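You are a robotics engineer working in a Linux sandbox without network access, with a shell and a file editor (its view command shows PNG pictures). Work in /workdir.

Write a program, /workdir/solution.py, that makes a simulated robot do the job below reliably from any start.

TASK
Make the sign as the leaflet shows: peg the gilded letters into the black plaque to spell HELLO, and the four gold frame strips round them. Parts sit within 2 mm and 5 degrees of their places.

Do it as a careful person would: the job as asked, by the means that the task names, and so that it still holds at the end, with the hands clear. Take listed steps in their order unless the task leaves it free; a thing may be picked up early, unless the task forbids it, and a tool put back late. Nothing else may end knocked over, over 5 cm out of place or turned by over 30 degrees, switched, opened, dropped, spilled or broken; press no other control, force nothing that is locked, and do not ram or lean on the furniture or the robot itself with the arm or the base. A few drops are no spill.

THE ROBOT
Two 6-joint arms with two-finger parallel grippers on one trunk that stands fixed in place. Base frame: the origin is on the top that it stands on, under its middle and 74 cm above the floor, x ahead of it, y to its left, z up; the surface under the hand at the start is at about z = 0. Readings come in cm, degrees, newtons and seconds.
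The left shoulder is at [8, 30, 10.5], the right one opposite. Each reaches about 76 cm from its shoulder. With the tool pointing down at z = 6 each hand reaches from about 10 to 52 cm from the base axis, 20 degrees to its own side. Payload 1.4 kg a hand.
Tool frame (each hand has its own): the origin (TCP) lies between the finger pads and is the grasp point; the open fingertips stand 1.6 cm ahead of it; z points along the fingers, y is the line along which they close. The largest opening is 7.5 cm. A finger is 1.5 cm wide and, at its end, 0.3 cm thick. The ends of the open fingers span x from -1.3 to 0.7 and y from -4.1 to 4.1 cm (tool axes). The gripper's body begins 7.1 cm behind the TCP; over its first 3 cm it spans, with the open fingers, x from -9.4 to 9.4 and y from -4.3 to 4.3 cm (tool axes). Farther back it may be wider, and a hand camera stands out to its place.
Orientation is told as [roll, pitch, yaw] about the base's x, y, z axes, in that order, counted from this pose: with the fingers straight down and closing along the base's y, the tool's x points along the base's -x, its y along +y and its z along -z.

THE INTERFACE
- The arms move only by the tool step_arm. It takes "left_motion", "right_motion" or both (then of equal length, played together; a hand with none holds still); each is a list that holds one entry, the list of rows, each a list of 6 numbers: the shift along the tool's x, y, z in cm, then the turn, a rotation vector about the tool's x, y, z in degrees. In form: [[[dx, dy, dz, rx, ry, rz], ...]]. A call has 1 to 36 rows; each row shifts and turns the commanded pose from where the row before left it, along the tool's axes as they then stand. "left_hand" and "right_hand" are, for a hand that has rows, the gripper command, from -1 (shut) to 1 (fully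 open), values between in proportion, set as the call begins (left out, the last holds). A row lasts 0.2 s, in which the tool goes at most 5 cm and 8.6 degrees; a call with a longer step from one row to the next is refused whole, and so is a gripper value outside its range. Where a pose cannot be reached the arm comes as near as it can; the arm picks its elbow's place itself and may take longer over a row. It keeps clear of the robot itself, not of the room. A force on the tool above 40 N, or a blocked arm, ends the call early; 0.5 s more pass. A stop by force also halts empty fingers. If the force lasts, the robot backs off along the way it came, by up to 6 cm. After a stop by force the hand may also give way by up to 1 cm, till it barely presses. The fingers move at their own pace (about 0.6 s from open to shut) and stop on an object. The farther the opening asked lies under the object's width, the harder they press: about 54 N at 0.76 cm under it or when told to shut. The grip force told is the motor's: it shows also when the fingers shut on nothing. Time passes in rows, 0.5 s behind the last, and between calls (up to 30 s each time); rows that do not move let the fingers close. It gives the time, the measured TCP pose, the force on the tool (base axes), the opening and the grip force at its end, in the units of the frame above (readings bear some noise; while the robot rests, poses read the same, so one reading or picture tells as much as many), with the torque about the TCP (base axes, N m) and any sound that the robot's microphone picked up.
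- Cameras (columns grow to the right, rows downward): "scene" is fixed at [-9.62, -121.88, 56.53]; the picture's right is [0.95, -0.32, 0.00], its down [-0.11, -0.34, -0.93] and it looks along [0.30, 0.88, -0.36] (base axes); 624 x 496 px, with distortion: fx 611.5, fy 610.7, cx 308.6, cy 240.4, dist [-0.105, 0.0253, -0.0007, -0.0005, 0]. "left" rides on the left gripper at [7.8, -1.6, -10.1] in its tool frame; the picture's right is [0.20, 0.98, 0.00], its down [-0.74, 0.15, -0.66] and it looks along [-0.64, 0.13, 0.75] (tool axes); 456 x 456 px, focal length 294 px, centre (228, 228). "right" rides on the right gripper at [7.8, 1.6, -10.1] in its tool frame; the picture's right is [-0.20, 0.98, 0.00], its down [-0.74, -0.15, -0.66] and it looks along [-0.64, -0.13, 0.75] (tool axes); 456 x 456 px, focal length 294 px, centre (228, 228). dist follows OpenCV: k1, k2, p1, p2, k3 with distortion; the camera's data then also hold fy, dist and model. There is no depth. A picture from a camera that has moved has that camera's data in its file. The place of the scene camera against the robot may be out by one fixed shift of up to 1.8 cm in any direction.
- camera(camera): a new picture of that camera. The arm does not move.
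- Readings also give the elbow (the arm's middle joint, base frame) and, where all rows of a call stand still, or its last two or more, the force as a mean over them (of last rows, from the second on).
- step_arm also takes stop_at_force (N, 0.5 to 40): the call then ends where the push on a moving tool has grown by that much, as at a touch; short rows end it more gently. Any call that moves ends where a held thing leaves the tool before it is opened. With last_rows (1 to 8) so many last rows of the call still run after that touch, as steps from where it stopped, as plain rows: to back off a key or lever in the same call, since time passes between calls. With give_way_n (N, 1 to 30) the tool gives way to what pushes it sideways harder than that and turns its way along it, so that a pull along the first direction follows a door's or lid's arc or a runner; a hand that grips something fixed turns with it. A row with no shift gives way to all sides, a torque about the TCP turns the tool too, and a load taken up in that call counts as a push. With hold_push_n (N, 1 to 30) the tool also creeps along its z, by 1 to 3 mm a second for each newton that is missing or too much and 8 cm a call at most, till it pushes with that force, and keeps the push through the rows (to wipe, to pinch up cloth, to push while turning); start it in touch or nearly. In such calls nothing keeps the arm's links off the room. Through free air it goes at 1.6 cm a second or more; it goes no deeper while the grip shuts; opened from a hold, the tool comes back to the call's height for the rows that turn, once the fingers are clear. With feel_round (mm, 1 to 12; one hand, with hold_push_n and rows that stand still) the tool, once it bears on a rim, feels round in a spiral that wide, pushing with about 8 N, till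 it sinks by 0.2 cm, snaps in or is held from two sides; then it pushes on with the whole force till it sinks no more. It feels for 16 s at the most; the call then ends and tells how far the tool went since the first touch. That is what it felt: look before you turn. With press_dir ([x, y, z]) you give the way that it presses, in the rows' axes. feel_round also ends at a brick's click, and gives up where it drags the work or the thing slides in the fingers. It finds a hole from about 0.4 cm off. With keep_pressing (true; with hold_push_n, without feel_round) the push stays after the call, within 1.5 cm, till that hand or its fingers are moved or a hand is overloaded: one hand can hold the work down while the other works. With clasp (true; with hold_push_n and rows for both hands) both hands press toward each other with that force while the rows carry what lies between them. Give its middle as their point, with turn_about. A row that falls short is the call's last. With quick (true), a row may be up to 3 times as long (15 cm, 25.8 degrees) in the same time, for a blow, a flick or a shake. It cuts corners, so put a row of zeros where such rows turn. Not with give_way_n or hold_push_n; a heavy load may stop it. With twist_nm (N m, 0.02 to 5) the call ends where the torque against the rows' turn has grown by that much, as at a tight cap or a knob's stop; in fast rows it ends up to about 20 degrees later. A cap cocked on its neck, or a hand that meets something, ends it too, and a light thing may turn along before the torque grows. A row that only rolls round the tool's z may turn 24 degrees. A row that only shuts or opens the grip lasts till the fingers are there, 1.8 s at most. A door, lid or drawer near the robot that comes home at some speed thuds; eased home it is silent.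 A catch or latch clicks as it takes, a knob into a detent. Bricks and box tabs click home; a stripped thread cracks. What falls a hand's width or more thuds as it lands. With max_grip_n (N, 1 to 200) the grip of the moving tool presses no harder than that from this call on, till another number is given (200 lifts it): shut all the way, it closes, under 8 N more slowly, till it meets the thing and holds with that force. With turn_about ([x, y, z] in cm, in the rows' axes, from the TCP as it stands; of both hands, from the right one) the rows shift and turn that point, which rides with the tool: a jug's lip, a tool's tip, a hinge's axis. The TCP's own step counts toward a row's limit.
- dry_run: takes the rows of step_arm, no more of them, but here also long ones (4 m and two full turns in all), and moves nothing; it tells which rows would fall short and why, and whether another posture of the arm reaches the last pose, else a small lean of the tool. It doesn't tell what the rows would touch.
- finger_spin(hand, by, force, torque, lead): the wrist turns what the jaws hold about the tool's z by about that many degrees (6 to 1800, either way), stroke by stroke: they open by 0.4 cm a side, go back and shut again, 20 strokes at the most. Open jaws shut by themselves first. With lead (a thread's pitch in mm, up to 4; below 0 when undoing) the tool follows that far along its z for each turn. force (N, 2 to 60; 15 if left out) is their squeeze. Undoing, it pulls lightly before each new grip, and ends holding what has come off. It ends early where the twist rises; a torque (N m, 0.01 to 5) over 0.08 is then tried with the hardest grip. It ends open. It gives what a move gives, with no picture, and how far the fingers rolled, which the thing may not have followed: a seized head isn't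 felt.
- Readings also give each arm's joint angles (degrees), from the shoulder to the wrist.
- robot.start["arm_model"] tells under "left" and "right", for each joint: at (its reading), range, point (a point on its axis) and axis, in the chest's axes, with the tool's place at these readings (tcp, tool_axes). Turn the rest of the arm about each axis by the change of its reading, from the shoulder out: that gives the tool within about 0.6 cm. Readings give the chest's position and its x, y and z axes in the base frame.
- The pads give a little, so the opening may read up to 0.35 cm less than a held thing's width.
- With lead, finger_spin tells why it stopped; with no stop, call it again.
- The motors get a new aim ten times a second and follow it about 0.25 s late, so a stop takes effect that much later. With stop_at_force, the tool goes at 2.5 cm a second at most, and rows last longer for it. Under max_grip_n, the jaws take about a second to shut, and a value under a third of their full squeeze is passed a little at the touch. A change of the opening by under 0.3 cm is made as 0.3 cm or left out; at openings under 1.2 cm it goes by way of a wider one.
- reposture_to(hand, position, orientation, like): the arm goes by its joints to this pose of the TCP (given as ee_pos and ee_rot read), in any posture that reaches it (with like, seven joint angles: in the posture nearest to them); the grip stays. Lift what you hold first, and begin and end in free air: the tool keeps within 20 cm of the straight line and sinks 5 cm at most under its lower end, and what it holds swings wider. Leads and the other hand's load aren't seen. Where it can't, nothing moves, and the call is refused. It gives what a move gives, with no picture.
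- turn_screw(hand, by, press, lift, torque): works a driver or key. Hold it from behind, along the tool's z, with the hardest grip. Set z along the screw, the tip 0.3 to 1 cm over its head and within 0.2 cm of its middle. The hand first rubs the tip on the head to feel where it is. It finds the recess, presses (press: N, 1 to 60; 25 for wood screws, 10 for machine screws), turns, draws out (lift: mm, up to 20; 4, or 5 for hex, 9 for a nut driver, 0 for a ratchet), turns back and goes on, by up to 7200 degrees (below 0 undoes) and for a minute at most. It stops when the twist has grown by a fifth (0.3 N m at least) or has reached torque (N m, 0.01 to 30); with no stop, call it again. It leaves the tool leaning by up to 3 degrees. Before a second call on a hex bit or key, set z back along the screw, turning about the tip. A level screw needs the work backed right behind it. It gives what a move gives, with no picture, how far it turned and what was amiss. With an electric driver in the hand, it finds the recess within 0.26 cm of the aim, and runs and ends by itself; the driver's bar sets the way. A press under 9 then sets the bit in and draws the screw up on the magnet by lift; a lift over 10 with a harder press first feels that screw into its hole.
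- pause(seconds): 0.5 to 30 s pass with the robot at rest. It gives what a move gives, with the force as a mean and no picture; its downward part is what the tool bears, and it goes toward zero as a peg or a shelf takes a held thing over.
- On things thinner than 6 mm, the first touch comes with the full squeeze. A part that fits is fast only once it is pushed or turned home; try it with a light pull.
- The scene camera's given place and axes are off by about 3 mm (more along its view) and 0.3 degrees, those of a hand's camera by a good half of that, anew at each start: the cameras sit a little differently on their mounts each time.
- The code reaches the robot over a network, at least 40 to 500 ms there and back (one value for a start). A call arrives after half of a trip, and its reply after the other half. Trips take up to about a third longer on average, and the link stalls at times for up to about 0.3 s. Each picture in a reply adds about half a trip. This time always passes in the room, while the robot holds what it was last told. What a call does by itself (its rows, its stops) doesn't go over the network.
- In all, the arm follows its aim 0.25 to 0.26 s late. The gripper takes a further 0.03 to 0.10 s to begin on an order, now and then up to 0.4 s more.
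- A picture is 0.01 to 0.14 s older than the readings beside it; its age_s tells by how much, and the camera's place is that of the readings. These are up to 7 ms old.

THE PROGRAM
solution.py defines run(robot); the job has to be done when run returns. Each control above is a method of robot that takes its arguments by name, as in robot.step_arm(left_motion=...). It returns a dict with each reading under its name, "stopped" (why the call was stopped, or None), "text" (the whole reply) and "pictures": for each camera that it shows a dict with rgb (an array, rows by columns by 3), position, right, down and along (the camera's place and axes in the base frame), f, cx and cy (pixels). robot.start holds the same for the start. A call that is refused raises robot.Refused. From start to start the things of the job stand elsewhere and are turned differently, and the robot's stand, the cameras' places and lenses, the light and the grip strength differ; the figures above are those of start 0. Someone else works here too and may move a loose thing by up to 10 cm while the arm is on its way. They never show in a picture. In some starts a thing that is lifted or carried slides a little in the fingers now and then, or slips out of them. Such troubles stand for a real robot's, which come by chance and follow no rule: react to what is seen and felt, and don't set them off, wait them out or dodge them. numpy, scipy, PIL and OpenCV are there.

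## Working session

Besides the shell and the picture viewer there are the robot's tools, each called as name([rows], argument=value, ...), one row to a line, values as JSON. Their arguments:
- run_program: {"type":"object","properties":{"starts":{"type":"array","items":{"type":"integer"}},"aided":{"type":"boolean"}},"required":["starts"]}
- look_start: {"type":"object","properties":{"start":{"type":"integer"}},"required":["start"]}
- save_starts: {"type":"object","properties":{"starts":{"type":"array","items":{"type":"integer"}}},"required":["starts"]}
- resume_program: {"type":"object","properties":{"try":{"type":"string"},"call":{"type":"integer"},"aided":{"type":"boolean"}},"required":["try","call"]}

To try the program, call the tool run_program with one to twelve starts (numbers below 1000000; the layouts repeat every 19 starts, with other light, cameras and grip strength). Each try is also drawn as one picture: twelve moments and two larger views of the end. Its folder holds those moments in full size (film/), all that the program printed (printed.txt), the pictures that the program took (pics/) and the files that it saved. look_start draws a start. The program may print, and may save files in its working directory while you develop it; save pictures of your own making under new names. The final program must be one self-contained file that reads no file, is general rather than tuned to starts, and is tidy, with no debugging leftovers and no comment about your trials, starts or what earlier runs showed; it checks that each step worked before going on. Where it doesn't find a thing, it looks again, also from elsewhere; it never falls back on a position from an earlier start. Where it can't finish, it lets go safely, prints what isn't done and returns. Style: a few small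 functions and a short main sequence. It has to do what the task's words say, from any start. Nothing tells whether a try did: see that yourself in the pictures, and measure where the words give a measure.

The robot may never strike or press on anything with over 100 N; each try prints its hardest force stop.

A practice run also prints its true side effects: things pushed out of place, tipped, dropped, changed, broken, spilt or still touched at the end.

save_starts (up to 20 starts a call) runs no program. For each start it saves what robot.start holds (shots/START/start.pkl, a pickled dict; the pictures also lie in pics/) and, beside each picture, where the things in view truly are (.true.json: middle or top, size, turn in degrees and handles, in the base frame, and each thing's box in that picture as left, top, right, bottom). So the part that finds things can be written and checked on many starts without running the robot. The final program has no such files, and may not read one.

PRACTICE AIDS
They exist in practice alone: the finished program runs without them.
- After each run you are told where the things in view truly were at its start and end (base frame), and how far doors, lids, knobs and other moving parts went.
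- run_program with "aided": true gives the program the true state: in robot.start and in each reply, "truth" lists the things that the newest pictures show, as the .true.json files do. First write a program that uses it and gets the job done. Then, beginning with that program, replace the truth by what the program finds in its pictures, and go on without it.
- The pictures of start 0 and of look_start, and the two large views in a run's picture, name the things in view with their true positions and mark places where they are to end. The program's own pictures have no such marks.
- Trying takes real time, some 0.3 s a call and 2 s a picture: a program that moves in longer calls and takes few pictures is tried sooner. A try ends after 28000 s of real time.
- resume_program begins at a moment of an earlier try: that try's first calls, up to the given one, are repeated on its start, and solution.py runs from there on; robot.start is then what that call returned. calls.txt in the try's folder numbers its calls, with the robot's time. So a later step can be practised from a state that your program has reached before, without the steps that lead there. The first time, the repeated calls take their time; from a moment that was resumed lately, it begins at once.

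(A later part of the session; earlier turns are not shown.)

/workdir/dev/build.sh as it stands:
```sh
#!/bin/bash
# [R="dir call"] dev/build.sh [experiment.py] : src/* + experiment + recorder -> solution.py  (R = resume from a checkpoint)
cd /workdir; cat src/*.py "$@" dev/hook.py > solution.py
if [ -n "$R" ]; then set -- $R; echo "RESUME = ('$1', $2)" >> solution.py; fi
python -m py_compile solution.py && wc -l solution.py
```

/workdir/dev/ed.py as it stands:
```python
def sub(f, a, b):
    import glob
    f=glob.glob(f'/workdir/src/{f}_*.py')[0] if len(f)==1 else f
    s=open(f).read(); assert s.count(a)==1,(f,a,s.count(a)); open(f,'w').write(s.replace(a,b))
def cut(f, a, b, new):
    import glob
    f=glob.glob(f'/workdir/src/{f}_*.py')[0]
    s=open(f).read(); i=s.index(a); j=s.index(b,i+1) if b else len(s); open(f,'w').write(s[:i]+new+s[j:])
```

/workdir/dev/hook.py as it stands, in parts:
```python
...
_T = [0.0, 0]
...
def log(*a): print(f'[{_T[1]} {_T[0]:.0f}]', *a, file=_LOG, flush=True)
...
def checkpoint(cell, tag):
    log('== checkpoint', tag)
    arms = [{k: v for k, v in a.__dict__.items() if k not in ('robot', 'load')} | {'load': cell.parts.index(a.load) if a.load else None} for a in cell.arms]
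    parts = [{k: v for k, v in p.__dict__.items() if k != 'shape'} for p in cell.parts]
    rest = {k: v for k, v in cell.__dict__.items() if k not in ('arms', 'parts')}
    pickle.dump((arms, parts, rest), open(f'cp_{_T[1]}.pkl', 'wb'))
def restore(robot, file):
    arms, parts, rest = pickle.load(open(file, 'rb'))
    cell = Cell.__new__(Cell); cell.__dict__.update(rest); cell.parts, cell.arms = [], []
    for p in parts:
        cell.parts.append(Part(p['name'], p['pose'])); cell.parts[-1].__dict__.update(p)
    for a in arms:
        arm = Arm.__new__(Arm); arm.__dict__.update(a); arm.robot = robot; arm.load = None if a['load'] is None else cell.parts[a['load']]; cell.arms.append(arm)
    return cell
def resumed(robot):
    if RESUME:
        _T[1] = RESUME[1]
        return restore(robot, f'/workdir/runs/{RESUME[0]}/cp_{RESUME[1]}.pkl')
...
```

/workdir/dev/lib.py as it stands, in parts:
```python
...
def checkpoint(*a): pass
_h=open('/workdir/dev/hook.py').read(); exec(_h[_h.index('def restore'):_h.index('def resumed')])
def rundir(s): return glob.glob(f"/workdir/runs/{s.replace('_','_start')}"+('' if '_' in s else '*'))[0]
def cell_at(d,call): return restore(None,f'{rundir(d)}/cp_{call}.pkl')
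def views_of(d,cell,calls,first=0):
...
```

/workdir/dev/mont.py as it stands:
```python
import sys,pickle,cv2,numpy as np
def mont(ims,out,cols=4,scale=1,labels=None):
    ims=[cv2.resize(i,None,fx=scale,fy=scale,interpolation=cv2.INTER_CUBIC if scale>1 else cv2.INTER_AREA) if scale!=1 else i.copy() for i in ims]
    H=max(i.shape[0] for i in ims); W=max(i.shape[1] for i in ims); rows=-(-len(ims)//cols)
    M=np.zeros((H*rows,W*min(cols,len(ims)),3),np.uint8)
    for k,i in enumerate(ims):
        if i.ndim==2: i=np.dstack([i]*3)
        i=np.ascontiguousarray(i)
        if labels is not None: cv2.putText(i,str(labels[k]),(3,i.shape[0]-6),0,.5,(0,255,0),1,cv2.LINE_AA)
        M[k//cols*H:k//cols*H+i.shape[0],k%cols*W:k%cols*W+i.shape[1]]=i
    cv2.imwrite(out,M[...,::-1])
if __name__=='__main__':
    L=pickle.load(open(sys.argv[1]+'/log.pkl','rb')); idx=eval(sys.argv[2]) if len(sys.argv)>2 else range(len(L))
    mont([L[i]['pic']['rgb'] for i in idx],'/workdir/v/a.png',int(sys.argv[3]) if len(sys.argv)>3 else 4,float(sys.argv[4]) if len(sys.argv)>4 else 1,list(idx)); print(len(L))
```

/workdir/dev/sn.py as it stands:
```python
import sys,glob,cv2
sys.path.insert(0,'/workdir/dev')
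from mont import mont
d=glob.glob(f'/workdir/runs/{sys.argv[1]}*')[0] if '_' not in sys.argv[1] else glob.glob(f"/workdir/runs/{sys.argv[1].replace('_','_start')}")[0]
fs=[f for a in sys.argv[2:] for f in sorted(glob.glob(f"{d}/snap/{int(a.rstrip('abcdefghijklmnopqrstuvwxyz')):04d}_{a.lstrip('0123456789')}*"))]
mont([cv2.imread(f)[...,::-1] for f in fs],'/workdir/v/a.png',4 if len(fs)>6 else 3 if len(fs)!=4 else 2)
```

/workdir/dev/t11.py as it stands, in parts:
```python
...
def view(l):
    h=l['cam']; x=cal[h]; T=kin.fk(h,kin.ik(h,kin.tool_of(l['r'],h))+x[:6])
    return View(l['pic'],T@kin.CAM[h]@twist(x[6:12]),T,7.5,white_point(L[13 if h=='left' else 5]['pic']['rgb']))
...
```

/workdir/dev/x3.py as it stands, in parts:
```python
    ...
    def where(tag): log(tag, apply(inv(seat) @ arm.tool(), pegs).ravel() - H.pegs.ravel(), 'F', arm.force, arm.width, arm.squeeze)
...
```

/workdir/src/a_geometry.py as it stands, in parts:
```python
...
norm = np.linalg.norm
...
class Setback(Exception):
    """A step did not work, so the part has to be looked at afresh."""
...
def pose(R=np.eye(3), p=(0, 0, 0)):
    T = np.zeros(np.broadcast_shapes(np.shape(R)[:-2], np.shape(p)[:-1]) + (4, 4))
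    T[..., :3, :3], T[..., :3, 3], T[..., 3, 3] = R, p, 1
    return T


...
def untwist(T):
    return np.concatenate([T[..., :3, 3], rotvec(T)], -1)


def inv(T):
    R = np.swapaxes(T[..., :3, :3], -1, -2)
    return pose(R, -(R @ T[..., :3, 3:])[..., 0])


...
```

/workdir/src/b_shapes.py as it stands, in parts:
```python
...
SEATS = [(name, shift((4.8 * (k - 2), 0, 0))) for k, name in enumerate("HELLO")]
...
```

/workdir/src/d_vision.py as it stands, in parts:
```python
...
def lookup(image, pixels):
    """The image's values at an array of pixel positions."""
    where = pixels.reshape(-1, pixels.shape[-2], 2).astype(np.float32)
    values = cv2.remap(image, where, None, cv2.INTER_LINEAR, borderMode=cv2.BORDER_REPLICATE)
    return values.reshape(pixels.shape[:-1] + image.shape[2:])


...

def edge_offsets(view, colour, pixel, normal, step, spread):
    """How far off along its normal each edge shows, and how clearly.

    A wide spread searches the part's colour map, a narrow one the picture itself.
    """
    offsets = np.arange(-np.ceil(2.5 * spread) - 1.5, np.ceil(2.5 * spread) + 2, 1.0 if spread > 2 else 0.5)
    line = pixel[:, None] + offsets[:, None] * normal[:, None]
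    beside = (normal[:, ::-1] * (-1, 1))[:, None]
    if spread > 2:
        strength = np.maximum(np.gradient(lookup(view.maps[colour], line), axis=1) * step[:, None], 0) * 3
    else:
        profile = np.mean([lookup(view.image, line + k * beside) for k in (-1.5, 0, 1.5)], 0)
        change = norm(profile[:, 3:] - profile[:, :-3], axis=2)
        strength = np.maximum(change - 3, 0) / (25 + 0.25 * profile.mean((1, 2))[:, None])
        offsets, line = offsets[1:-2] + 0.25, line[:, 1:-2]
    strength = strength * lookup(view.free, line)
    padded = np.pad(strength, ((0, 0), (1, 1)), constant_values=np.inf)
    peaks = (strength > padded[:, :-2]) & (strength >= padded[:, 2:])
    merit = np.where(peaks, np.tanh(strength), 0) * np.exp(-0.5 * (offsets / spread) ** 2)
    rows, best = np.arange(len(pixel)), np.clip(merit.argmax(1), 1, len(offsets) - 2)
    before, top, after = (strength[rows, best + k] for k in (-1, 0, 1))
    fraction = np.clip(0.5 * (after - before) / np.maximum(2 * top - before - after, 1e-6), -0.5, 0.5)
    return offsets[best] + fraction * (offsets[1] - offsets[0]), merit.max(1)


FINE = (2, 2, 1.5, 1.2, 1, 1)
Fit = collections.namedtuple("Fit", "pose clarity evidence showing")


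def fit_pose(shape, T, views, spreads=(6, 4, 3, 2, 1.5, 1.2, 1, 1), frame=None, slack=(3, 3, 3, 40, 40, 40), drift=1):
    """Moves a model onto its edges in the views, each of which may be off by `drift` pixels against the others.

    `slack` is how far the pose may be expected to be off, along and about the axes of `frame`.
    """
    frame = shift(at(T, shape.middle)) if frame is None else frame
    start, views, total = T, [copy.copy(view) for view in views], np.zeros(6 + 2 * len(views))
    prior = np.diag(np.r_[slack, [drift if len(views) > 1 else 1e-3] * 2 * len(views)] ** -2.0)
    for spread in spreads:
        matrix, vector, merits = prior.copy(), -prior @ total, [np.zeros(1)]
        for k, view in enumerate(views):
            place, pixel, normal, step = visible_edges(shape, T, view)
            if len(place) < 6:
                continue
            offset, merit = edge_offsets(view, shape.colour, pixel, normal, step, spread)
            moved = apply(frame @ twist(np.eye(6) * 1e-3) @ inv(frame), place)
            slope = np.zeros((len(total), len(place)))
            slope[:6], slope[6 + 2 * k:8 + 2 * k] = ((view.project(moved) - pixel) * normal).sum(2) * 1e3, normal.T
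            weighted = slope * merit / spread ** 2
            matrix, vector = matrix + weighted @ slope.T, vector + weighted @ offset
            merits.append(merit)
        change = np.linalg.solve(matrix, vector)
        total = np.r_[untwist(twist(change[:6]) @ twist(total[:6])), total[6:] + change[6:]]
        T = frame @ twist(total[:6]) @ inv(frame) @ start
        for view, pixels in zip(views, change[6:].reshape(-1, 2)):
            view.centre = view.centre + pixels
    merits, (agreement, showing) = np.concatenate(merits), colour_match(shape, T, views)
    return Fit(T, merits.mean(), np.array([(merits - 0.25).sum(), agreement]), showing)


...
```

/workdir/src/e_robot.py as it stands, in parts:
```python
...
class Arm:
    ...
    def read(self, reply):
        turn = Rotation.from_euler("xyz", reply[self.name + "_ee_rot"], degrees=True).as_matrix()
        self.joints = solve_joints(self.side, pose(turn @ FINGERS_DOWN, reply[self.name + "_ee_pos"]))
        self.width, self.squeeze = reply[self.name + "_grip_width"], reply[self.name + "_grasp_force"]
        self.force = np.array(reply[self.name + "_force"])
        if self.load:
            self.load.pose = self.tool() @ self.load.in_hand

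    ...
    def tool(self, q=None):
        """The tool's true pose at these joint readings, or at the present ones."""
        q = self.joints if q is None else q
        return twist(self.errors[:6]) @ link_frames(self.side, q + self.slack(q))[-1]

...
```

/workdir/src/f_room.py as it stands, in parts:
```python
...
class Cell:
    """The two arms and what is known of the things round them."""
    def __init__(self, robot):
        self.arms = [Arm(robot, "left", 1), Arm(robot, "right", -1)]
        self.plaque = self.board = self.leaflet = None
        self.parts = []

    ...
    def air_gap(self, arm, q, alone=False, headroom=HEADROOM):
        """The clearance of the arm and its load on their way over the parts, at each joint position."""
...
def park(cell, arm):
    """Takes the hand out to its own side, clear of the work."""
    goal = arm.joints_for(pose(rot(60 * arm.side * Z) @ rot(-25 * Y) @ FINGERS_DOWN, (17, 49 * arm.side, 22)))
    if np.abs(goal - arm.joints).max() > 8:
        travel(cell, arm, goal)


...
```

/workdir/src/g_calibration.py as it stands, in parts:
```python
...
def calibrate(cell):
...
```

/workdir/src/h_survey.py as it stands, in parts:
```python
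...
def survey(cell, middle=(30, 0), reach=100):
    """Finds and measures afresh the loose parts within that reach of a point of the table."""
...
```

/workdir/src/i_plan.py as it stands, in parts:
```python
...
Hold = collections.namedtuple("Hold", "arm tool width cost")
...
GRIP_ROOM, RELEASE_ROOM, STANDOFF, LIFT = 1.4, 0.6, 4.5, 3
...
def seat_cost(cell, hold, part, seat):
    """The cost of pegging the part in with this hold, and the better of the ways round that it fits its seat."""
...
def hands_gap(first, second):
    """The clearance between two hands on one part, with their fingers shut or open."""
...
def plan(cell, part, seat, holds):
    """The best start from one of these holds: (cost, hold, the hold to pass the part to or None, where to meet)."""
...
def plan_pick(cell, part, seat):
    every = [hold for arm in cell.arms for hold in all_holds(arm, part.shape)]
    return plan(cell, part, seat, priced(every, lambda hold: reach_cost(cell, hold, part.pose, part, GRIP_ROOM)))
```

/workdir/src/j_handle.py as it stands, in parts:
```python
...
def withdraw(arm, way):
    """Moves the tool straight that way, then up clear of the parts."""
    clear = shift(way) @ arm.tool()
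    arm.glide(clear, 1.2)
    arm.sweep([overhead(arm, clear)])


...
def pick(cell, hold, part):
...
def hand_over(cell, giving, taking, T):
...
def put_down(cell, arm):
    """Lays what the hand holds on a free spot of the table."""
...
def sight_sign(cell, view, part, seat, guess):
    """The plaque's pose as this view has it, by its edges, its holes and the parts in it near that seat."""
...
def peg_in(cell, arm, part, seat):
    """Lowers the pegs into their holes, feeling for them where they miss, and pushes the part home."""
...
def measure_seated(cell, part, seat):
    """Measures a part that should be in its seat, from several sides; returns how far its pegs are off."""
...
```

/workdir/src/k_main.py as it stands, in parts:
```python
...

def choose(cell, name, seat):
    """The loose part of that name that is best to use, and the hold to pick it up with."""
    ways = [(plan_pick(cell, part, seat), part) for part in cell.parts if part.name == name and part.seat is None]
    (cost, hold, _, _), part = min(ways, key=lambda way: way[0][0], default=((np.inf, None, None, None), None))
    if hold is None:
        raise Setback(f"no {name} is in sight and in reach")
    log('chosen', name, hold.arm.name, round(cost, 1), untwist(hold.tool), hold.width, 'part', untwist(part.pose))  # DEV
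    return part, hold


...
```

View /workdir/v/a.png

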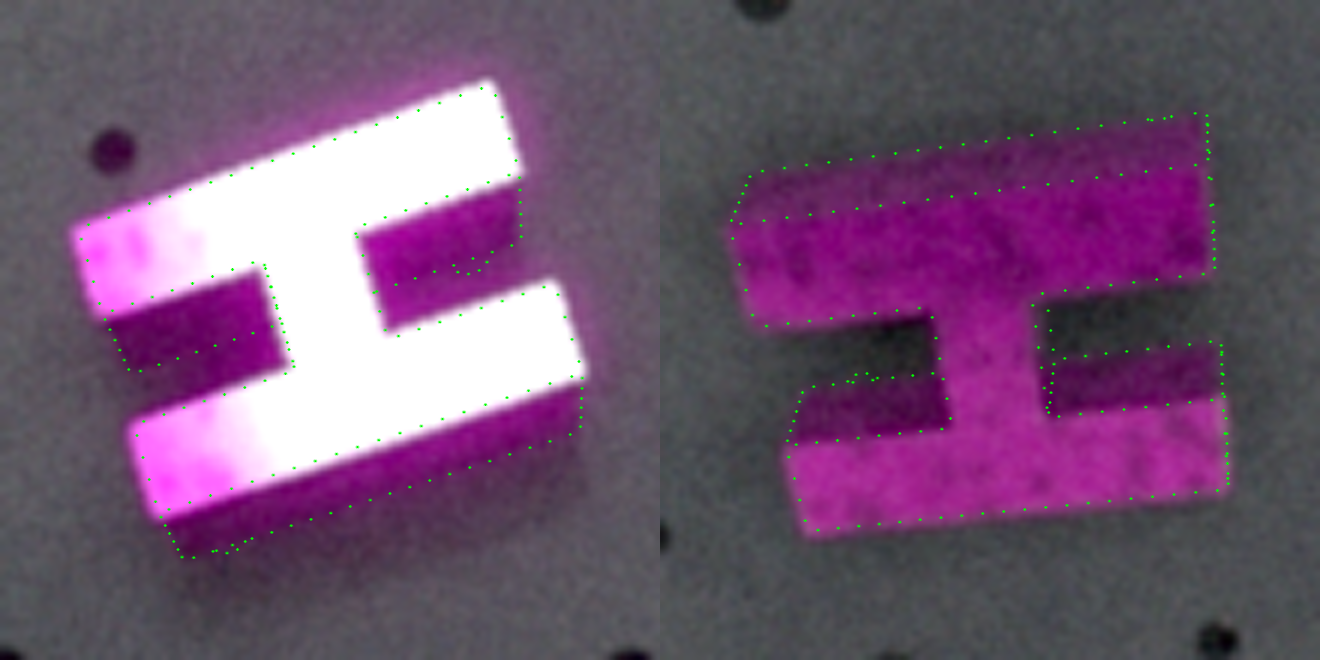

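```bash
cd /workdir && python - <<'EOF'
exec(open('/workdir/dev/ed.py').read())
cut('d','def edge_offsets','FINE = ','''def edge_offsets(view, colour, pixel, normal, step, spread):
    """How far off along its normal each edge shows, how clearly, and how the brightness steps across it.

    A wide spread searches the part's colour map, a narrow one the picture itself.
    """
    offsets = np.arange(-np.ceil(2.5 * spread) - 1.5, np.ceil(2.5 * spread) + 2, 1.0 if spread > 2 else 0.5)
    line = pixel[:, None] + offsets[:, None] * normal[:, None]
    beside = (normal[:, ::-1] * (-1, 1))[:, None]
    if spread > 2:
        strength = np.maximum(np.gradient(lookup(view.maps[colour], line), axis=1) * step[:, None], 0) * 3
        contrast = 0 * strength
    else:
        profile = np.mean([lookup(view.image, line + k * beside) for k in (-1.5, 0, 1.5)], 0)
        change, both = profile[:, 3:] - profile[:, :-3], profile[:, 3:] + profile[:, :-3]
        strength = np.maximum(norm(change, axis=2) - 3, 0) / (25 + 0.25 * profile.mean((1, 2))[:, None])
        contrast = (change ** 3 / (both + 10)).sum(2) / ((change ** 2).sum(2) + 1)
        offsets, line = offsets[1:-2] + 0.25, line[:, 1:-2]
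    strength = strength * lookup(view.free, line)
    padded = np.pad(strength, ((0, 0), (1, 1)), constant_values=np.inf)
    peaks = (strength > padded[:, :-2]) & (strength >= padded[:, 2:])
    merit = np.where(peaks, np.tanh(strength), 0) * np.exp(-0.5 * (offsets / spread) ** 2)
    rows, best = np.arange(len(pixel)), np.clip(merit.argmax(1), 1, len(offsets) - 2)
    before, top, after = (strength[rows, best + k] for k in (-1, 0, 1))
    fraction = np.clip(0.5 * (after - before) / np.maximum(2 * top - before - after, 1e-6), -0.5, 0.5)
    return offsets[best] + fraction * (offsets[1] - offsets[0]), merit.max(1), contrast[rows, best]


''')
sub('d','offset, merit = edge_offsets(view, shape.colour, pixel, normal, step, spread)','offset, merit, contrast = edge_offsets(view, shape.colour, pixel, normal, step, spread)\n            offset = offset + SWELL * contrast')
sub('d','FINE = ','SWELL = 0\nFINE = ')
EOF
cat > dev/t30.py <<'EOF'
exec(open('/workdir/dev/lib.py').read())
cell=cell_at('013',229); V=views_of('013',cell,[229,232,237,245,255,257]); H=[p for p in cell.parts if p.name=='H'][0]; ih=H.in_hand
c2=cell_at('013',257); H2=[p for p in c2.parts if p.name=='H'][0]; _l=log; log=lambda*a:0
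for SWELL in (0,1,2,3,4):
    print('swell',SWELL)
    for k,v in V.items():
        if k<250: f=fit_pose(H.shape,v.tool@ih,[v],FINE); print('  ',k,untwist(inv(v.tool)@f.pose@inv(ih)),f.clarity.round(3))
        else:
            v=copy.copy(v); S=sight_sign(c2,v,H2,H2.seat,c2.plaque); f=fit_pose(H.shape,S@H2.seat,[v],FINE); print('  ',k,untwist(inv(S@H2.seat)@f.pose),f.clarity.round(3),S[2,3].round(2))
EOF
python dev/t30.py
```

```text
swell 0
   229 [ 0.05  0.01 -0.08  0.2   0.41  0.08] 0.457
   232 [ 0.08  0.01 -0.13 -0.32  0.61  0.02] 0.51
   237 [ 0.06  0.   -0.08 -0.46  0.56  0.18] 0.475
   245 [ 0.05 -0.   -0.07 -0.38  0.77  0.32] 0.48
   255 [-0.11  0.03  0.22 -0.1  -1.34  0.19] 0.626 2.44
   257 [ 0.05 -0.    0.17  0.11 -0.47  0.2 ] 0.501 2.34
swell 1
   229 [ 0.06  0.01 -0.1  -0.01  0.44  0.06] 0.457
   232 [ 0.08  0.01 -0.12 -0.27  0.64  0.09] 0.509
   237 [ 0.06  0.01 -0.09 -0.16  0.7   0.14] 0.468
   245 [ 0.05  0.01 -0.08 -0.06  0.89  0.28] 0.473
   255 [-0.07  0.02  0.11 -0.35 -0.51  0.04] 0.598 2.46
   257 [-0.02  0.06  0.    1.76 -0.06 -0.57] 0.487 2.37
swell 2
   229 [ 0.08  0.01 -0.12 -0.18  0.46  0.06] 0.453
   232 [ 0.08  0.01 -0.11 -0.24  0.7   0.14] 0.5
   237 [ 0.06  0.01 -0.1   0.13  0.8   0.12] 0.467
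   245 [ 0.05  0.01 -0.1   0.18  1.09  0.24] 0.468
   255 [-0.03  0.01  0.   -0.54 -0.04 -0.06] 0.579 2.48
   257 [-0.07  0.09 -0.11  2.31  0.1  -0.81] 0.48 2.39
swell 3
   229 [ 0.09  0.01 -0.12 -0.29  0.49  0.06] 0.452
   232 [ 0.08  0.01 -0.09 -0.23  0.74  0.18] 0.494
   237 [ 0.05  0.02 -0.1   0.44  1.    0.07] 0.455
   245 [ 0.05  0.02 -0.1   0.4   1.24  0.2 ] 0.459
   255 [ 0.    0.01 -0.08 -0.42  0.45 -0.02] 0.534 2.5
   257 [-0.12  0.13 -0.24  3.08  0.49 -1.17] 0.473 2.42
swell 4
   229 [ 0.11  0.01 -0.14 -0.45  0.5   0.07] 0.438
   232 [ 0.08  0.01 -0.08 -0.22  0.78  0.22] 0.478
   237 [ 0.05  0.02 -0.11  0.68  1.15  0.04] 0.446
   245 [ 0.05  0.02 -0.11  0.62  1.28  0.14] 0.452
   255 [ 0.03  0.01 -0.15 -0.31  0.8   0.05] 0.506 2.51
   257 [-0.17  0.17 -0.35  3.78  0.8  -1.5 ] 0.461 2.44
```

```bash
cd /workdir && python - <<'EOF'
exec(open('/workdir/dev/ed.py').read())
sub('d','SWELL = 0\n','SWELL = 1.2  # Blur makes the bright side of an edge swell by this many pixels times the contrast.\n')
cut('k','def choose',None,'''def loose(cell, name):
    return [part for part in cell.parts if part.name == name and part.seat is None]


def open_seats(cell):
    taken = [part.seat[:3, 3] for part in cell.parts if part.seat is not None]
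    return [(name, seat) for name, seat in SEATS if all(norm(seat[:3, 3] - place) > 1 for place in taken)]


def holder(cell):
    return next((arm for arm in cell.arms if arm.load), None)


def fetch(cell, name, seat):
    """Picks up the loose part of that name that is best to use."""
    ways = [(plan_pick(cell, part, seat), part) for part in loose(cell, name)]
    (cost, hold, _, _), part = min(ways, key=lambda way: way[0][0], default=((np.inf, None, None, None), None))
    cell.in_work = part
    if hold is None:
        raise Setback(f"no {name} is in sight and in reach")
    log('chosen', name, hold.arm.name, round(cost, 1), untwist(hold.tool), hold.width, 'part', untwist(part.pose))  # DEV
    pick(cell, hold, part)


def install(cell, name, seat):
    """Takes a part of that name to the seat, from hand to hand if need be, pegs it in and checks it."""
    if holder(cell) is None:
        fetch(cell, name, seat)
    for _ in range(5):
        arm, part = holder(cell), cell.in_work
        _, hold, taking, T = plan(cell, part, seat, [Hold(arm, inv(part.in_hand), part.width + 0.1, 0)])
        if hold is None:
            break
        if taking is None:
            seat = seat_cost(cell, hold, part, seat)[1]
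            checkpoint(cell, 'peg')  # DEV
            peg_in(cell, arm, part, seat)
            if np.abs(measure_seated(cell, part, seat)).max() > 0.2:
                raise Setback(f"the {name} is not home")
            part.seat, part.pose = seat, cell.plaque @ seat
            return
        log('handover', taking.arm.name, untwist(taking.tool), taking.width, untwist(T), hands_gap(hold, taking))  # DEV
        checkpoint(cell, 'hand')  # DEV
        hand_over(cell, hold, taking, T)
    put_down(cell, holder(cell))
    raise Setback(f"there is no way to the seat with this hold on the {name}")


def recover(cell, name):
    """After a setback: gets the hands clear and, unless one still holds the part, looks for it."""
    for arm in cell.arms:
        if arm.load and arm.width < arm.load.width - 0.6:
            arm.load = None
        if cell.air_gap(arm, arm.joints[None], alone=True)[0] < 1:
            withdraw(arm, LIFT * Z)
    if holder(cell) is None:
        known = len(loose(cell, name))
        if cell.in_work:
            survey(cell, cell.in_work.pose[:2, 3], 14)
        if len(loose(cell, name)) < known or not cell.in_work:
            survey(cell)


def run(robot):
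    cell = resumed(robot)  # DEV
    if cell is None:  # DEV
        cell = Cell(robot)  # DEV
        calibrate(cell)  # DEV
        checkpoint(cell, 'calibrated')  # DEV
    if not cell.parts:  # DEV
        survey(cell)  # DEV
    setbacks = 0
    while open_seats(cell):
        name, seat = open_seats(cell)[0]
        checkpoint(cell, name)  # DEV
        try:
            install(cell, name, seat)
        except Setback as setback:
            log('SETBACK', setback); print(_T[1], name, setback)  # DEV
            setbacks += 1
            if setbacks > 3:
                return
            recover(cell, name)
    for arm in cell.arms:
        park(cell, arm)
''')
sub('f','self.plaque = self.board = self.leaflet = None','self.plaque = self.board = self.leaflet = self.in_work = None')
sub('/workdir/dev/hook.py',"if k not in ('arms', 'parts')}","if k not in ('arms', 'parts', 'in_work')}")
sub('/workdir/dev/hook.py',"    return cell\ndef resumed","    cell.in_work = next((a.load for a in cell.arms if a.load), None)\n    return cell\ndef resumed")
EOF
R="013_start3 257" dev/build.sh
```

```text
1684 solution.py
```

resume_program(try="013_start3", call=257)

```text
start 3: the program ran to its end; ended at 1352 s after 437 calls; force stops 0; side effects: none; picture: runs/014_start3/film.png
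truly, at the start (base frame, cm): gilded letter middle [29.4, -38.3, 2.2], turned 124.0 degrees; gilded letter middle [20.3, 24.5, 1.1], turned 165.0 degrees; gilded letter middle [51.7, 20.5, 1.1], turned -80.0 degrees; gilded letter middle [27.8, 34.6, 1.1], turned 101.0 degrees; gilded letter middle [36.3, 35.6, 1.1], turned -151.0 degrees; long frame strip middle [40.7, -5.0, 2.4], turned -90.0 degrees; long frame strip middle [45.5, -5.0, 2.4], turned 90.0 degrees; short frame strip middle [37.2, -43.5, 1.3], turned 136.0 degrees; short frame strip middle [37.6, -23.9, 1.7], turned 161.0 degrees; black sign plaque middle [30.1, -5.0, 1.8], turned -90.0 degrees; sign project board middle [35.7, -5.0, 1.1], turned -90.0 degrees; sign leaflet middle [61.5, -7.7, 13.3], turned -93.0 degrees; thread spool middle [65.7, 62.0, 2.2], turned 90.0 degrees
truly, at the end (base frame, cm): gilded letter middle [30.1, 4.6, 2.7], turned 90.0 degrees; gilded letter middle [30.1, -0.2, 2.7], turned -90.0 degrees; gilded letter middle [30.0, -5.1, 2.7], turned -90.0 degrees; gilded letter middle [30.1, -9.8, 2.7], turned -90.0 degrees; gilded letter middle [30.0, -14.6, 2.7], turned 90.0 degrees; long frame strip middle [18.2, -43.5, 1.1], turned 90.0 degrees; long frame strip middle [37.5, -4.9, 2.2], turned 89.0 degrees; short frame strip middle [37.2, -43.5, 1.3], turned 136.0 degrees; short frame strip middle [37.6, -23.9, 1.7], turned 161.0 degrees; black sign plaque middle [30.1, -5.0, 1.8], turned -90.0 degrees
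456 long strip the long strip is not home
549 long strip the long strip is not home
644 long strip the long strip is not in its place
694 long strip it is not clear how the long strip sits in the fingers
```

```bash
cd /workdir && grep -v -e 'in hand' -e '  sign' runs/014_start3/log.txt | cut -c1-170 | head -120
```

```text
[257 0] == checkpoint E
[257 0] chosen E left 10.2 [   0.      1.95    1.78  127.28 -127.28    0.  ] 3.6 part [ 20.02  24.29   0.95  19.47   9.61 164.36]
[262 553] sight [-0.06  0.06 -0.08  0.3   0.34  0.19] 0.53 0.92
[264 554] sight [-0.05 -0.    0.01  0.08 -0.08  0.07] 0.57 0.92
[266 558] gripped 3.6 3.53 52.2 [ 0.02 -0.05  0.05  0.04  0.06 -0.09] [ 3.5 -0.5  2.8]
[269 561] == checkpoint peg
[274 570] line up [ 0.06 -0.17 -0.07  0.05 -0.18 -0.06] [-0.5 -0.8  1.3]
[276 573] line up [ 0.05 -0.09 -0.03  0.05 -0.09 -0.05] [-2.  1.  1.]
[278 575] line up [-0.08 -0.   -0.04 -0.09 -0.   -0.05] [-0.7 -0.1  1.5]
[280 578] line up [-0.08  0.09  0.   -0.07  0.09  0.01] [-0.2 -0.3  2.6]
[282 580] line up [-0.08  0.03  0.09 -0.05  0.05  0.1 ] [-0.2  0.1  1. ]
[283 583]   at [-0.04 -0.01 -0.03 -0.05 -0.02 -0.01] [ 4.9 -4.6  6. ]
[283 583]   at [-0.04 -0.01 -0.03 -0.05 -0.02 -0.01] [ 4.9 -4.6  6. ]
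[284 584]   at [-0.03 -0.08 -0.22 -0.04 -0.09 -0.2 ] [ 3.5 -3.1 19.1]
[292 600] seated E [-0.03 -0.05 -0.01 -0.02 -0.04  0.01] 0.57 1.0
[292 600] == checkpoint L
[292 600] chosen L left 7.1 [  -1.25    0.15    2.   -119.27  119.27   15.7 ] 1.1 part [ 51.68  20.01   0.87  -2.54 -18.15 -78.37]
[298 612] sight [ 0.03  0.11 -0.06  0.48  0.01  0.4 ] 0.55 0.94
[300 614] sight [-0.08 -0.17 -0.03  0.19  0.06 -0.05] 0.53 0.93
[302 618] gripped 1.1 0.99 52.3 [-0.09  0.03 -0.1   0.13 -0.13 -0.07] [-1.7  0.4  2.2]
[305 620] == checkpoint peg
[310 628] line up [-0.03  0.07  0.23 -0.03  0.07  0.21] [0.5 0.2 1.2]
[312 630] line up [ 0.15 -0.05 -0.    0.13 -0.06  0.  ] [-2.4  0.1  1. ]
[314 633] line up [ 0.02 -0.1   0.05  0.02 -0.1   0.04] [ 1.  -0.5  1.8]
[316 635] line up [ 0.05 -0.04  0.15  0.03 -0.05  0.17] [-1.  -1.3  1.3]
[318 638] line up [-0.14  0.1  -0.16 -0.13  0.1  -0.17] [-1.   0.9  1.7]
[320 640] line up [0.11 0.03 0.14 0.1  0.03 0.15] [-0.3 -0.9  1.5]
[321 642]   at [-0.06 -0.06  0.07 -0.04 -0.05  0.06] [ 1.8 -3.3  7.8]
[321 642]   at [-0.06 -0.06  0.07 -0.04 -0.05  0.06] [ 1.8 -3.3  7.8]
[322 644]   at [-0.12 -0.02 -0.15 -0.1  -0.01 -0.19] [-0.6 -0.9 21.6]
[330 661] seated L [ 0.01 -0.05 -0.02  0.03 -0.03 -0.02] 0.49 1.0
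[330 661] == checkpoint L
[330 661] chosen L left 9.4 [ -1.6   0.    2.    0.  165.    0. ] 5 part [ 27.57  34.44   0.88  19.28  -1.44 101.14]
[336 673] sight [-0.02  0.03  0.01  0.68 -0.2  -0.07] 0.61 0.97
[338 674] sight [0.   0.06 0.01 0.22 0.34 0.33] 0.59 0.98
[342 680] gripped 5 4.9 52.0 [ 0.02 -0.09 -0.12  0.16  0.24 -0.36] [-2.3  1.2  0. ]
[345 683] == checkpoint peg
[350 695] line up [ 0.08  0.03 -0.03  0.08  0.03 -0.03] [ 1.8 -2.2  1. ]
[352 698] line up [0.11 0.03 0.12 0.12 0.03 0.11] [ 0.5 -0.3  1.4]
[354 700] line up [ 0.02 -0.09 -0.02  0.01 -0.1  -0.  ] [ 0.8 -2.   1.9]
[356 702] line up [-0.06 -0.07  0.   -0.09 -0.09  0.02] [ 0.4 -1.5  2.8]
[358 705] line up [0.08 0.11 0.07 0.08 0.11 0.05] [-0.3  0.8  2. ]
[360 707] line up [-0.06 -0.01 -0.13 -0.06 -0.01 -0.11] [ 0.9 -0.6  1.2]
[361 709]   stopped: stopped in row 5 (left hand): the force on the tool changed by as much as was asked; the commanded pose now lies on the row's line, as far along as t
[361 709]   at [ 0.09 -0.02  0.8   0.09 -0.02  0.81] [-3.8  6.5 -1.2]
[362 715]   stopped: stopped in row 1 (left hand): it sank and bears again, or is held from two sides; the commanded pose is now the measured one
[362 715]   felt: ['the left tool went since the first touch: [-0.01, 0.1, -0.68]']
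[362 715]   at [-0.13  0.05  0.04 -0.11  0.06  0.1 ] [-0.8  0.1  2.1]
[363 717]   at [-0.17  0.05 -0.14 -0.15  0.06 -0.09] [-0.4 -1.7 16.1]
[371 734] seated L [-0.04  0.03  0.01 -0.04  0.04  0.02] 0.51 0.99
[371 734] == checkpoint O
[371 734] chosen O left 6.4 [  0.67   0.     1.87 173.87   0.   -46.59] 5 part [  36.24   35.31    0.76   -1.42   -0.4  -151.2 ]
[377 745] sight [ 0.01  0.02  0.04  0.72 -0.8   0.25] 0.59 0.99
[379 747] sight [-0.01  0.14 -0.   -0.18 -0.26  0.02] 0.56 0.99
[381 751] gripped 5 4.9 51.4 [-0.02 -0.05  0.04  0.54  0.19  0.23] [ 1.  -1.4  3.4]
[384 754] == checkpoint peg
[389 763] line up [-0.08 -0.1   0.02 -0.08 -0.1   0.03] [-0.4 -0.5  2.2]
[391 766] line up [-0.19 -0.01 -0.08 -0.22 -0.03 -0.08] [-0.1 -0.4  2.1]
[393 768] line up [ 0.07  0.19 -0.09  0.07  0.18 -0.09] [ 0.8 -1.   1.9]
[395 770] line up [ 0.12 -0.02  0.12  0.13 -0.01  0.07] [ 1.2 -0.1  2.2]
[397 773] line up [-0.03  0.04  0.1  -0.03  0.04  0.15] [0.7 0.5 2.7]
[398 775]   stopped: stopped in row 5 (left hand): the force on the tool changed by as much as was asked; the commanded pose now lies on the row's line, as far along as t
[398 775]   at [-0.04  0.    0.87 -0.07 -0.02  0.88] [-4.8  5.3 -1.1]
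[399 793]   felt: ['the left tool went since the first touch: [-0.02, -0.02, 0.03]']
[399 793]   at [ 0.11 -0.19 -0.03  0.1  -0.2  -0.02] [ 4.6 -2.8  9.1]
[400 795]   at [ 0.12 -0.22 -0.22  0.1  -0.24 -0.22] [ 1.8  3.1 17. ]
[408 810] seated O [ 0.01  0.01 -0.02 -0.04 -0.03  0.03] 0.57 1.0
[408 810] == checkpoint long strip
[408 810] chosen long strip right 5.2 [  0.35   0.     2.   178.46   0.   -23.49] 1.2 part [ 45.43  -5.39   1.89   0.82  -1.11 -90.15]
[413 822] sight [-0.07  0.    0.07  0.15  0.85  0.17] 0.43 0.75
[415 824] sight [-0.15 -0.01  0.08 -0.09 -0.62  0.15] 0.47 0.73
[419 829] gripped 1.2 1.1 51.8 [-0.16 -0.01 -0.1   0.2  -0.11 -0.1 ] [ 5.9  2.4 -0.2]
[422 832] == checkpoint peg
[429 842] line up [-0.08 -0.03 -0.1  -0.09  0.08  0.43] [0.2 0.  1.4]
[431 845] line up [-0.    0.15 -0.2  -0.01  0.05  0.19] [1.5 0.6 2.4]
[433 847] line up [-0.04  0.06 -0.06 -0.04 -0.01  0.2 ] [-1.  -1.6  0.6]
[435 850] line up [ 0.04  0.16 -0.09  0.04  0.    0.16] [ 0.6 -1.5  0.8]
[437 852] line up [-0.13 -0.12 -0.   -0.13  0.02 -0.02] [-1.   0.1  1.3]
[439 854] line up [-0.01 -0.07 -0.24 -0.01 -0.03  0.05] [ 1.7 -0.4  1.4]
[440 857]   at [ 0.1  -0.09 -0.25  0.1  -0.03 -0.24] [4.4 3.6 2.5]
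[440 857]   at [ 0.1  -0.09 -0.25  0.1  -0.03 -0.24] [4.4 3.6 2.5]
[441 858]   stopped: stopped in row 5 (right hand): the force on the tool changed by as much as was asked; the commanded pose now lies on the row's line, as far along as 
[441 858]   at [ 0.1  -0.09 -0.21  0.1  -0.05 -0.4 ] [-1.3 -1.4  2.5]
[456 891] seated long strip [-0.2   0.18  0.88 -0.2   0.3   0.56] 0.49 0.87
[456 891] SETBACK the long strip is not home
[473 924] inspect long strip [34.49 -5.21  2.79 -1.17 -1.27 89.68] 30 [('lo', 29)] 0.64 0.85
[483 946] inspect long strip [ 34.49  -5.14   3.06   0.98  -1.14 -90.2 ] 124 [('lo', 117)] 0.67 0.8
[493 970] inspect long strip [40.55 -5.42  1.93 -1.92 -1.88 89.81] 43 [('lo', 39)] 0.53 0.71
[500 983] inspect short strip [ 37.12 -24.54   1.58 -88.37  15.37 -15.28] 34 [('sh', 29)] 0.37 0.78
[504 990] inspect short strip [ 37.25 -24.62   1.6  -91.39  15.7  -14.98] 53 [('sh', 45)] 0.41 0.76
[504 990] == checkpoint long strip
[504 990] chosen long strip right 5.3 [  0.35   0.     2.   178.46   0.   -23.49] 1.2 part [ 34.49  -5.14   3.06   0.98  -1.14 -90.2 ]
[509 1002] sight [ 0.05  0.05 -0.05  0.89 -4.06  0.45] 0.71 0.81
[511 1003] sight [ 0.2   0.05 -0.23  0.48 -4.68 -0.07] 0.7 0.82
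[514 1008] gripped 1.2 1.1 51.4 [-0.13  0.01 -0.05  0.12 -0.32 -0.38] [-1.  -0.4 -0.5]
[517 1010] == checkpoint peg
[524 1020] line up [-0.04  0.05  0.35 -0.05  0.06 -0.13] [ 0.5 -1.4  1.4]
[526 1022] line up [ 0.04  0.15 -0.03  0.04  0.11  0.04] [-0.7  0.2  1.5]
[528 1025] line up [ 0.06 -0.05 -0.06  0.06  0.01  0.13] [-0.4 -0.2  1.6]
[530 1027] line up [-0.11 -0.04 -0.24 -0.11 -0.04 -0.16] [-2.8 -1.3 -0.8]
[532 1030] line up [ 0.08  0.02 -0.05  0.08  0.01  0.09] [0.9 0.6 2.1]
[533 1032]   at [-0.16 -0.11  0.06 -0.16 -0.24 -0.2 ] [-0.5 -1.4  1.7]
[533 1032]   at [-0.16 -0.11  0.06 -0.16 -0.24 -0.2 ] [-0.5 -1.4  1.7]
[534 1034]   at [-0.31 -0.2  -0.16 -0.31 -0.28 -0.55] [ 0.9  0.7 15.6]
[549 1065] seated long strip [-0.09  0.68  0.73 -0.1   0.65  0.3 ] 0.49 0.67
[549 1065] SETBACK the long strip is not home
[566 1099] inspect long strip [40.48 -5.94  1.7   3.68  1.62 89.94] 30 [('lo', 29)] 0.46 0.74
[576 1121] inspect long strip [40.56 -5.38  1.95 -1.35 -1.2  89.72] 81 [('lo', 76)] 0.46 0.77
[586 1143] inspect long strip [40.57 -5.42  1.96 -0.96 -1.48 89.97] 149 [('lo', 138)] 0.5 0.73
[596 1169] inspect long strip [ 34.71  -4.6    3.03  -0.42  -0.9  -92.21] 35 [('lo', 30)] 0.57 0.72
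[596 1169] == checkpoint long strip
[596 1169] chosen long strip right 5.0 [  0.35   0.     2.   178.46   0.   -23.49] 1.2 part [ 34.71  -4.6    3.03  -0.42  -0.9  -92.21]
[602 1183] sight [ 0.02  0.03 -0.08  0.81 -4.51  1.31] 0.64 0.84
[604 1185] sight [ 0.06 -0.02 -0.17 -0.63 -4.18 -0.03] 0.68 0.83
[607 1189] gripped 1.2 1.1 52.0 [0.07 0.03 0.11 0.17 0.12 0.16] [ 0.6  0.2 -0.6]
[610 1192] == checkpoint peg
[617 1202] line up [ 0.    0.05 -0.06  0.    0.12  0.19] [-0.2 -1.1  1.7]
[619 1204] line up [ 0.16  0.11 -0.5   0.14 -0.05  0.38] [ 0.5 -0.7  1. ]
[621 1207] line up [ 0.34  0.02 -2.34  0.16  0.09  0.6 ] [-0.5 -1.3  1.7]
[623 1209] line up [-0.13  0.39  0.63 -0.15 -0.21  0.15] [-0.3  0.5  1.3]
```

```bash
cd /workdir && awk -F'[][ ]' '$2>=413 && $2<=456' runs/014_start3/log.txt | grep -e 'in hand' -e '  sign' | cut -c1-120; python dev/sn.py 014 415 422 425 427 439 456 
```

```text
[422 832] in hand [ 0.94 -0.13  0.39  0.53 -4.93 -1.53] 0.41 0.87
[425 836] in hand [-0.52 -0.11  0.55  1.86 -2.02 -0.07] 0.47 0.93
[425 836]   sign [ 0.05 -0.15 -0.07  0.04  0.01  0.13] 0.53 [166.  20.] 0.54
[427 840]   sign [ 0.04 -0.02  0.01 -0.07  0.03  0.13] 0.52 [72. 14.] 0.47
[427 840] in hand [-0.08  0.01  0.01  0.05  2.9   0.39] 0.53 0.86
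[429 842] in hand [ 0.03  0.01  0.03  0.76  1.44 -0.04] 0.51 0.94
[429 842]   sign [ 0.13 -0.05 -0.11  0.03 -0.04 -0.07] 0.53 [153.  22.] 0.55
[431 845] in hand [0.02 0.   0.02 0.25 0.78 0.08] 0.53 0.94
[431 845]   sign [ 0.13 -0.07 -0.09  0.02  0.   -0.15] 0.53 [157.  21.] 0.55
[433 847] in hand [0.01 0.   0.01 0.14 0.68 0.03] 0.51 0.94
[433 847]   sign [ 0.07 -0.07 -0.09  0.    0.04 -0.04] 0.53 [157.  20.] 0.54
[435 850] in hand [-0.01 -0.   -0.01  0.02  0.38  0.09] 0.51 0.94
[435 850]   sign [ 0.   -0.14 -0.09  0.04  0.01  0.12] 0.53 [156.  21.] 0.54
[437 852] in hand [ 0.02  0.    0.02  0.04  0.29 -0.01] 0.49 0.94
[437 852]   sign [ 0.04 -0.11 -0.1   0.05 -0.01  0.07] 0.53 [151.  19.] 0.53
[439 854] in hand [-0.   -0.   -0.   -0.05  0.39  0.1 ] 0.5 0.94
[439 854]   sign [ 0.05 -0.09 -0.08  0.03 -0.03  0.02] 0.53 [155.  19.] 0.54
[447 870]   sign [ 0.13 -0.09  0.01 -0.05  0.1   0.  ] 0.56 [77.  0.] 0.4
[450 876]   sign [-0.05 -0.18  0.01  0.04  0.07  0.16] 0.53 [71. 51.] 0.66
[453 884]   sign [-0.11  0.01  0.   -0.03 -0.07  0.12] 0.56 [66. -8.] 0.0
[456 891]   sign [ 0.   -0.1  -0.    0.15 -0.05  0.51] 0.57 [70. -9.] 0.0
```

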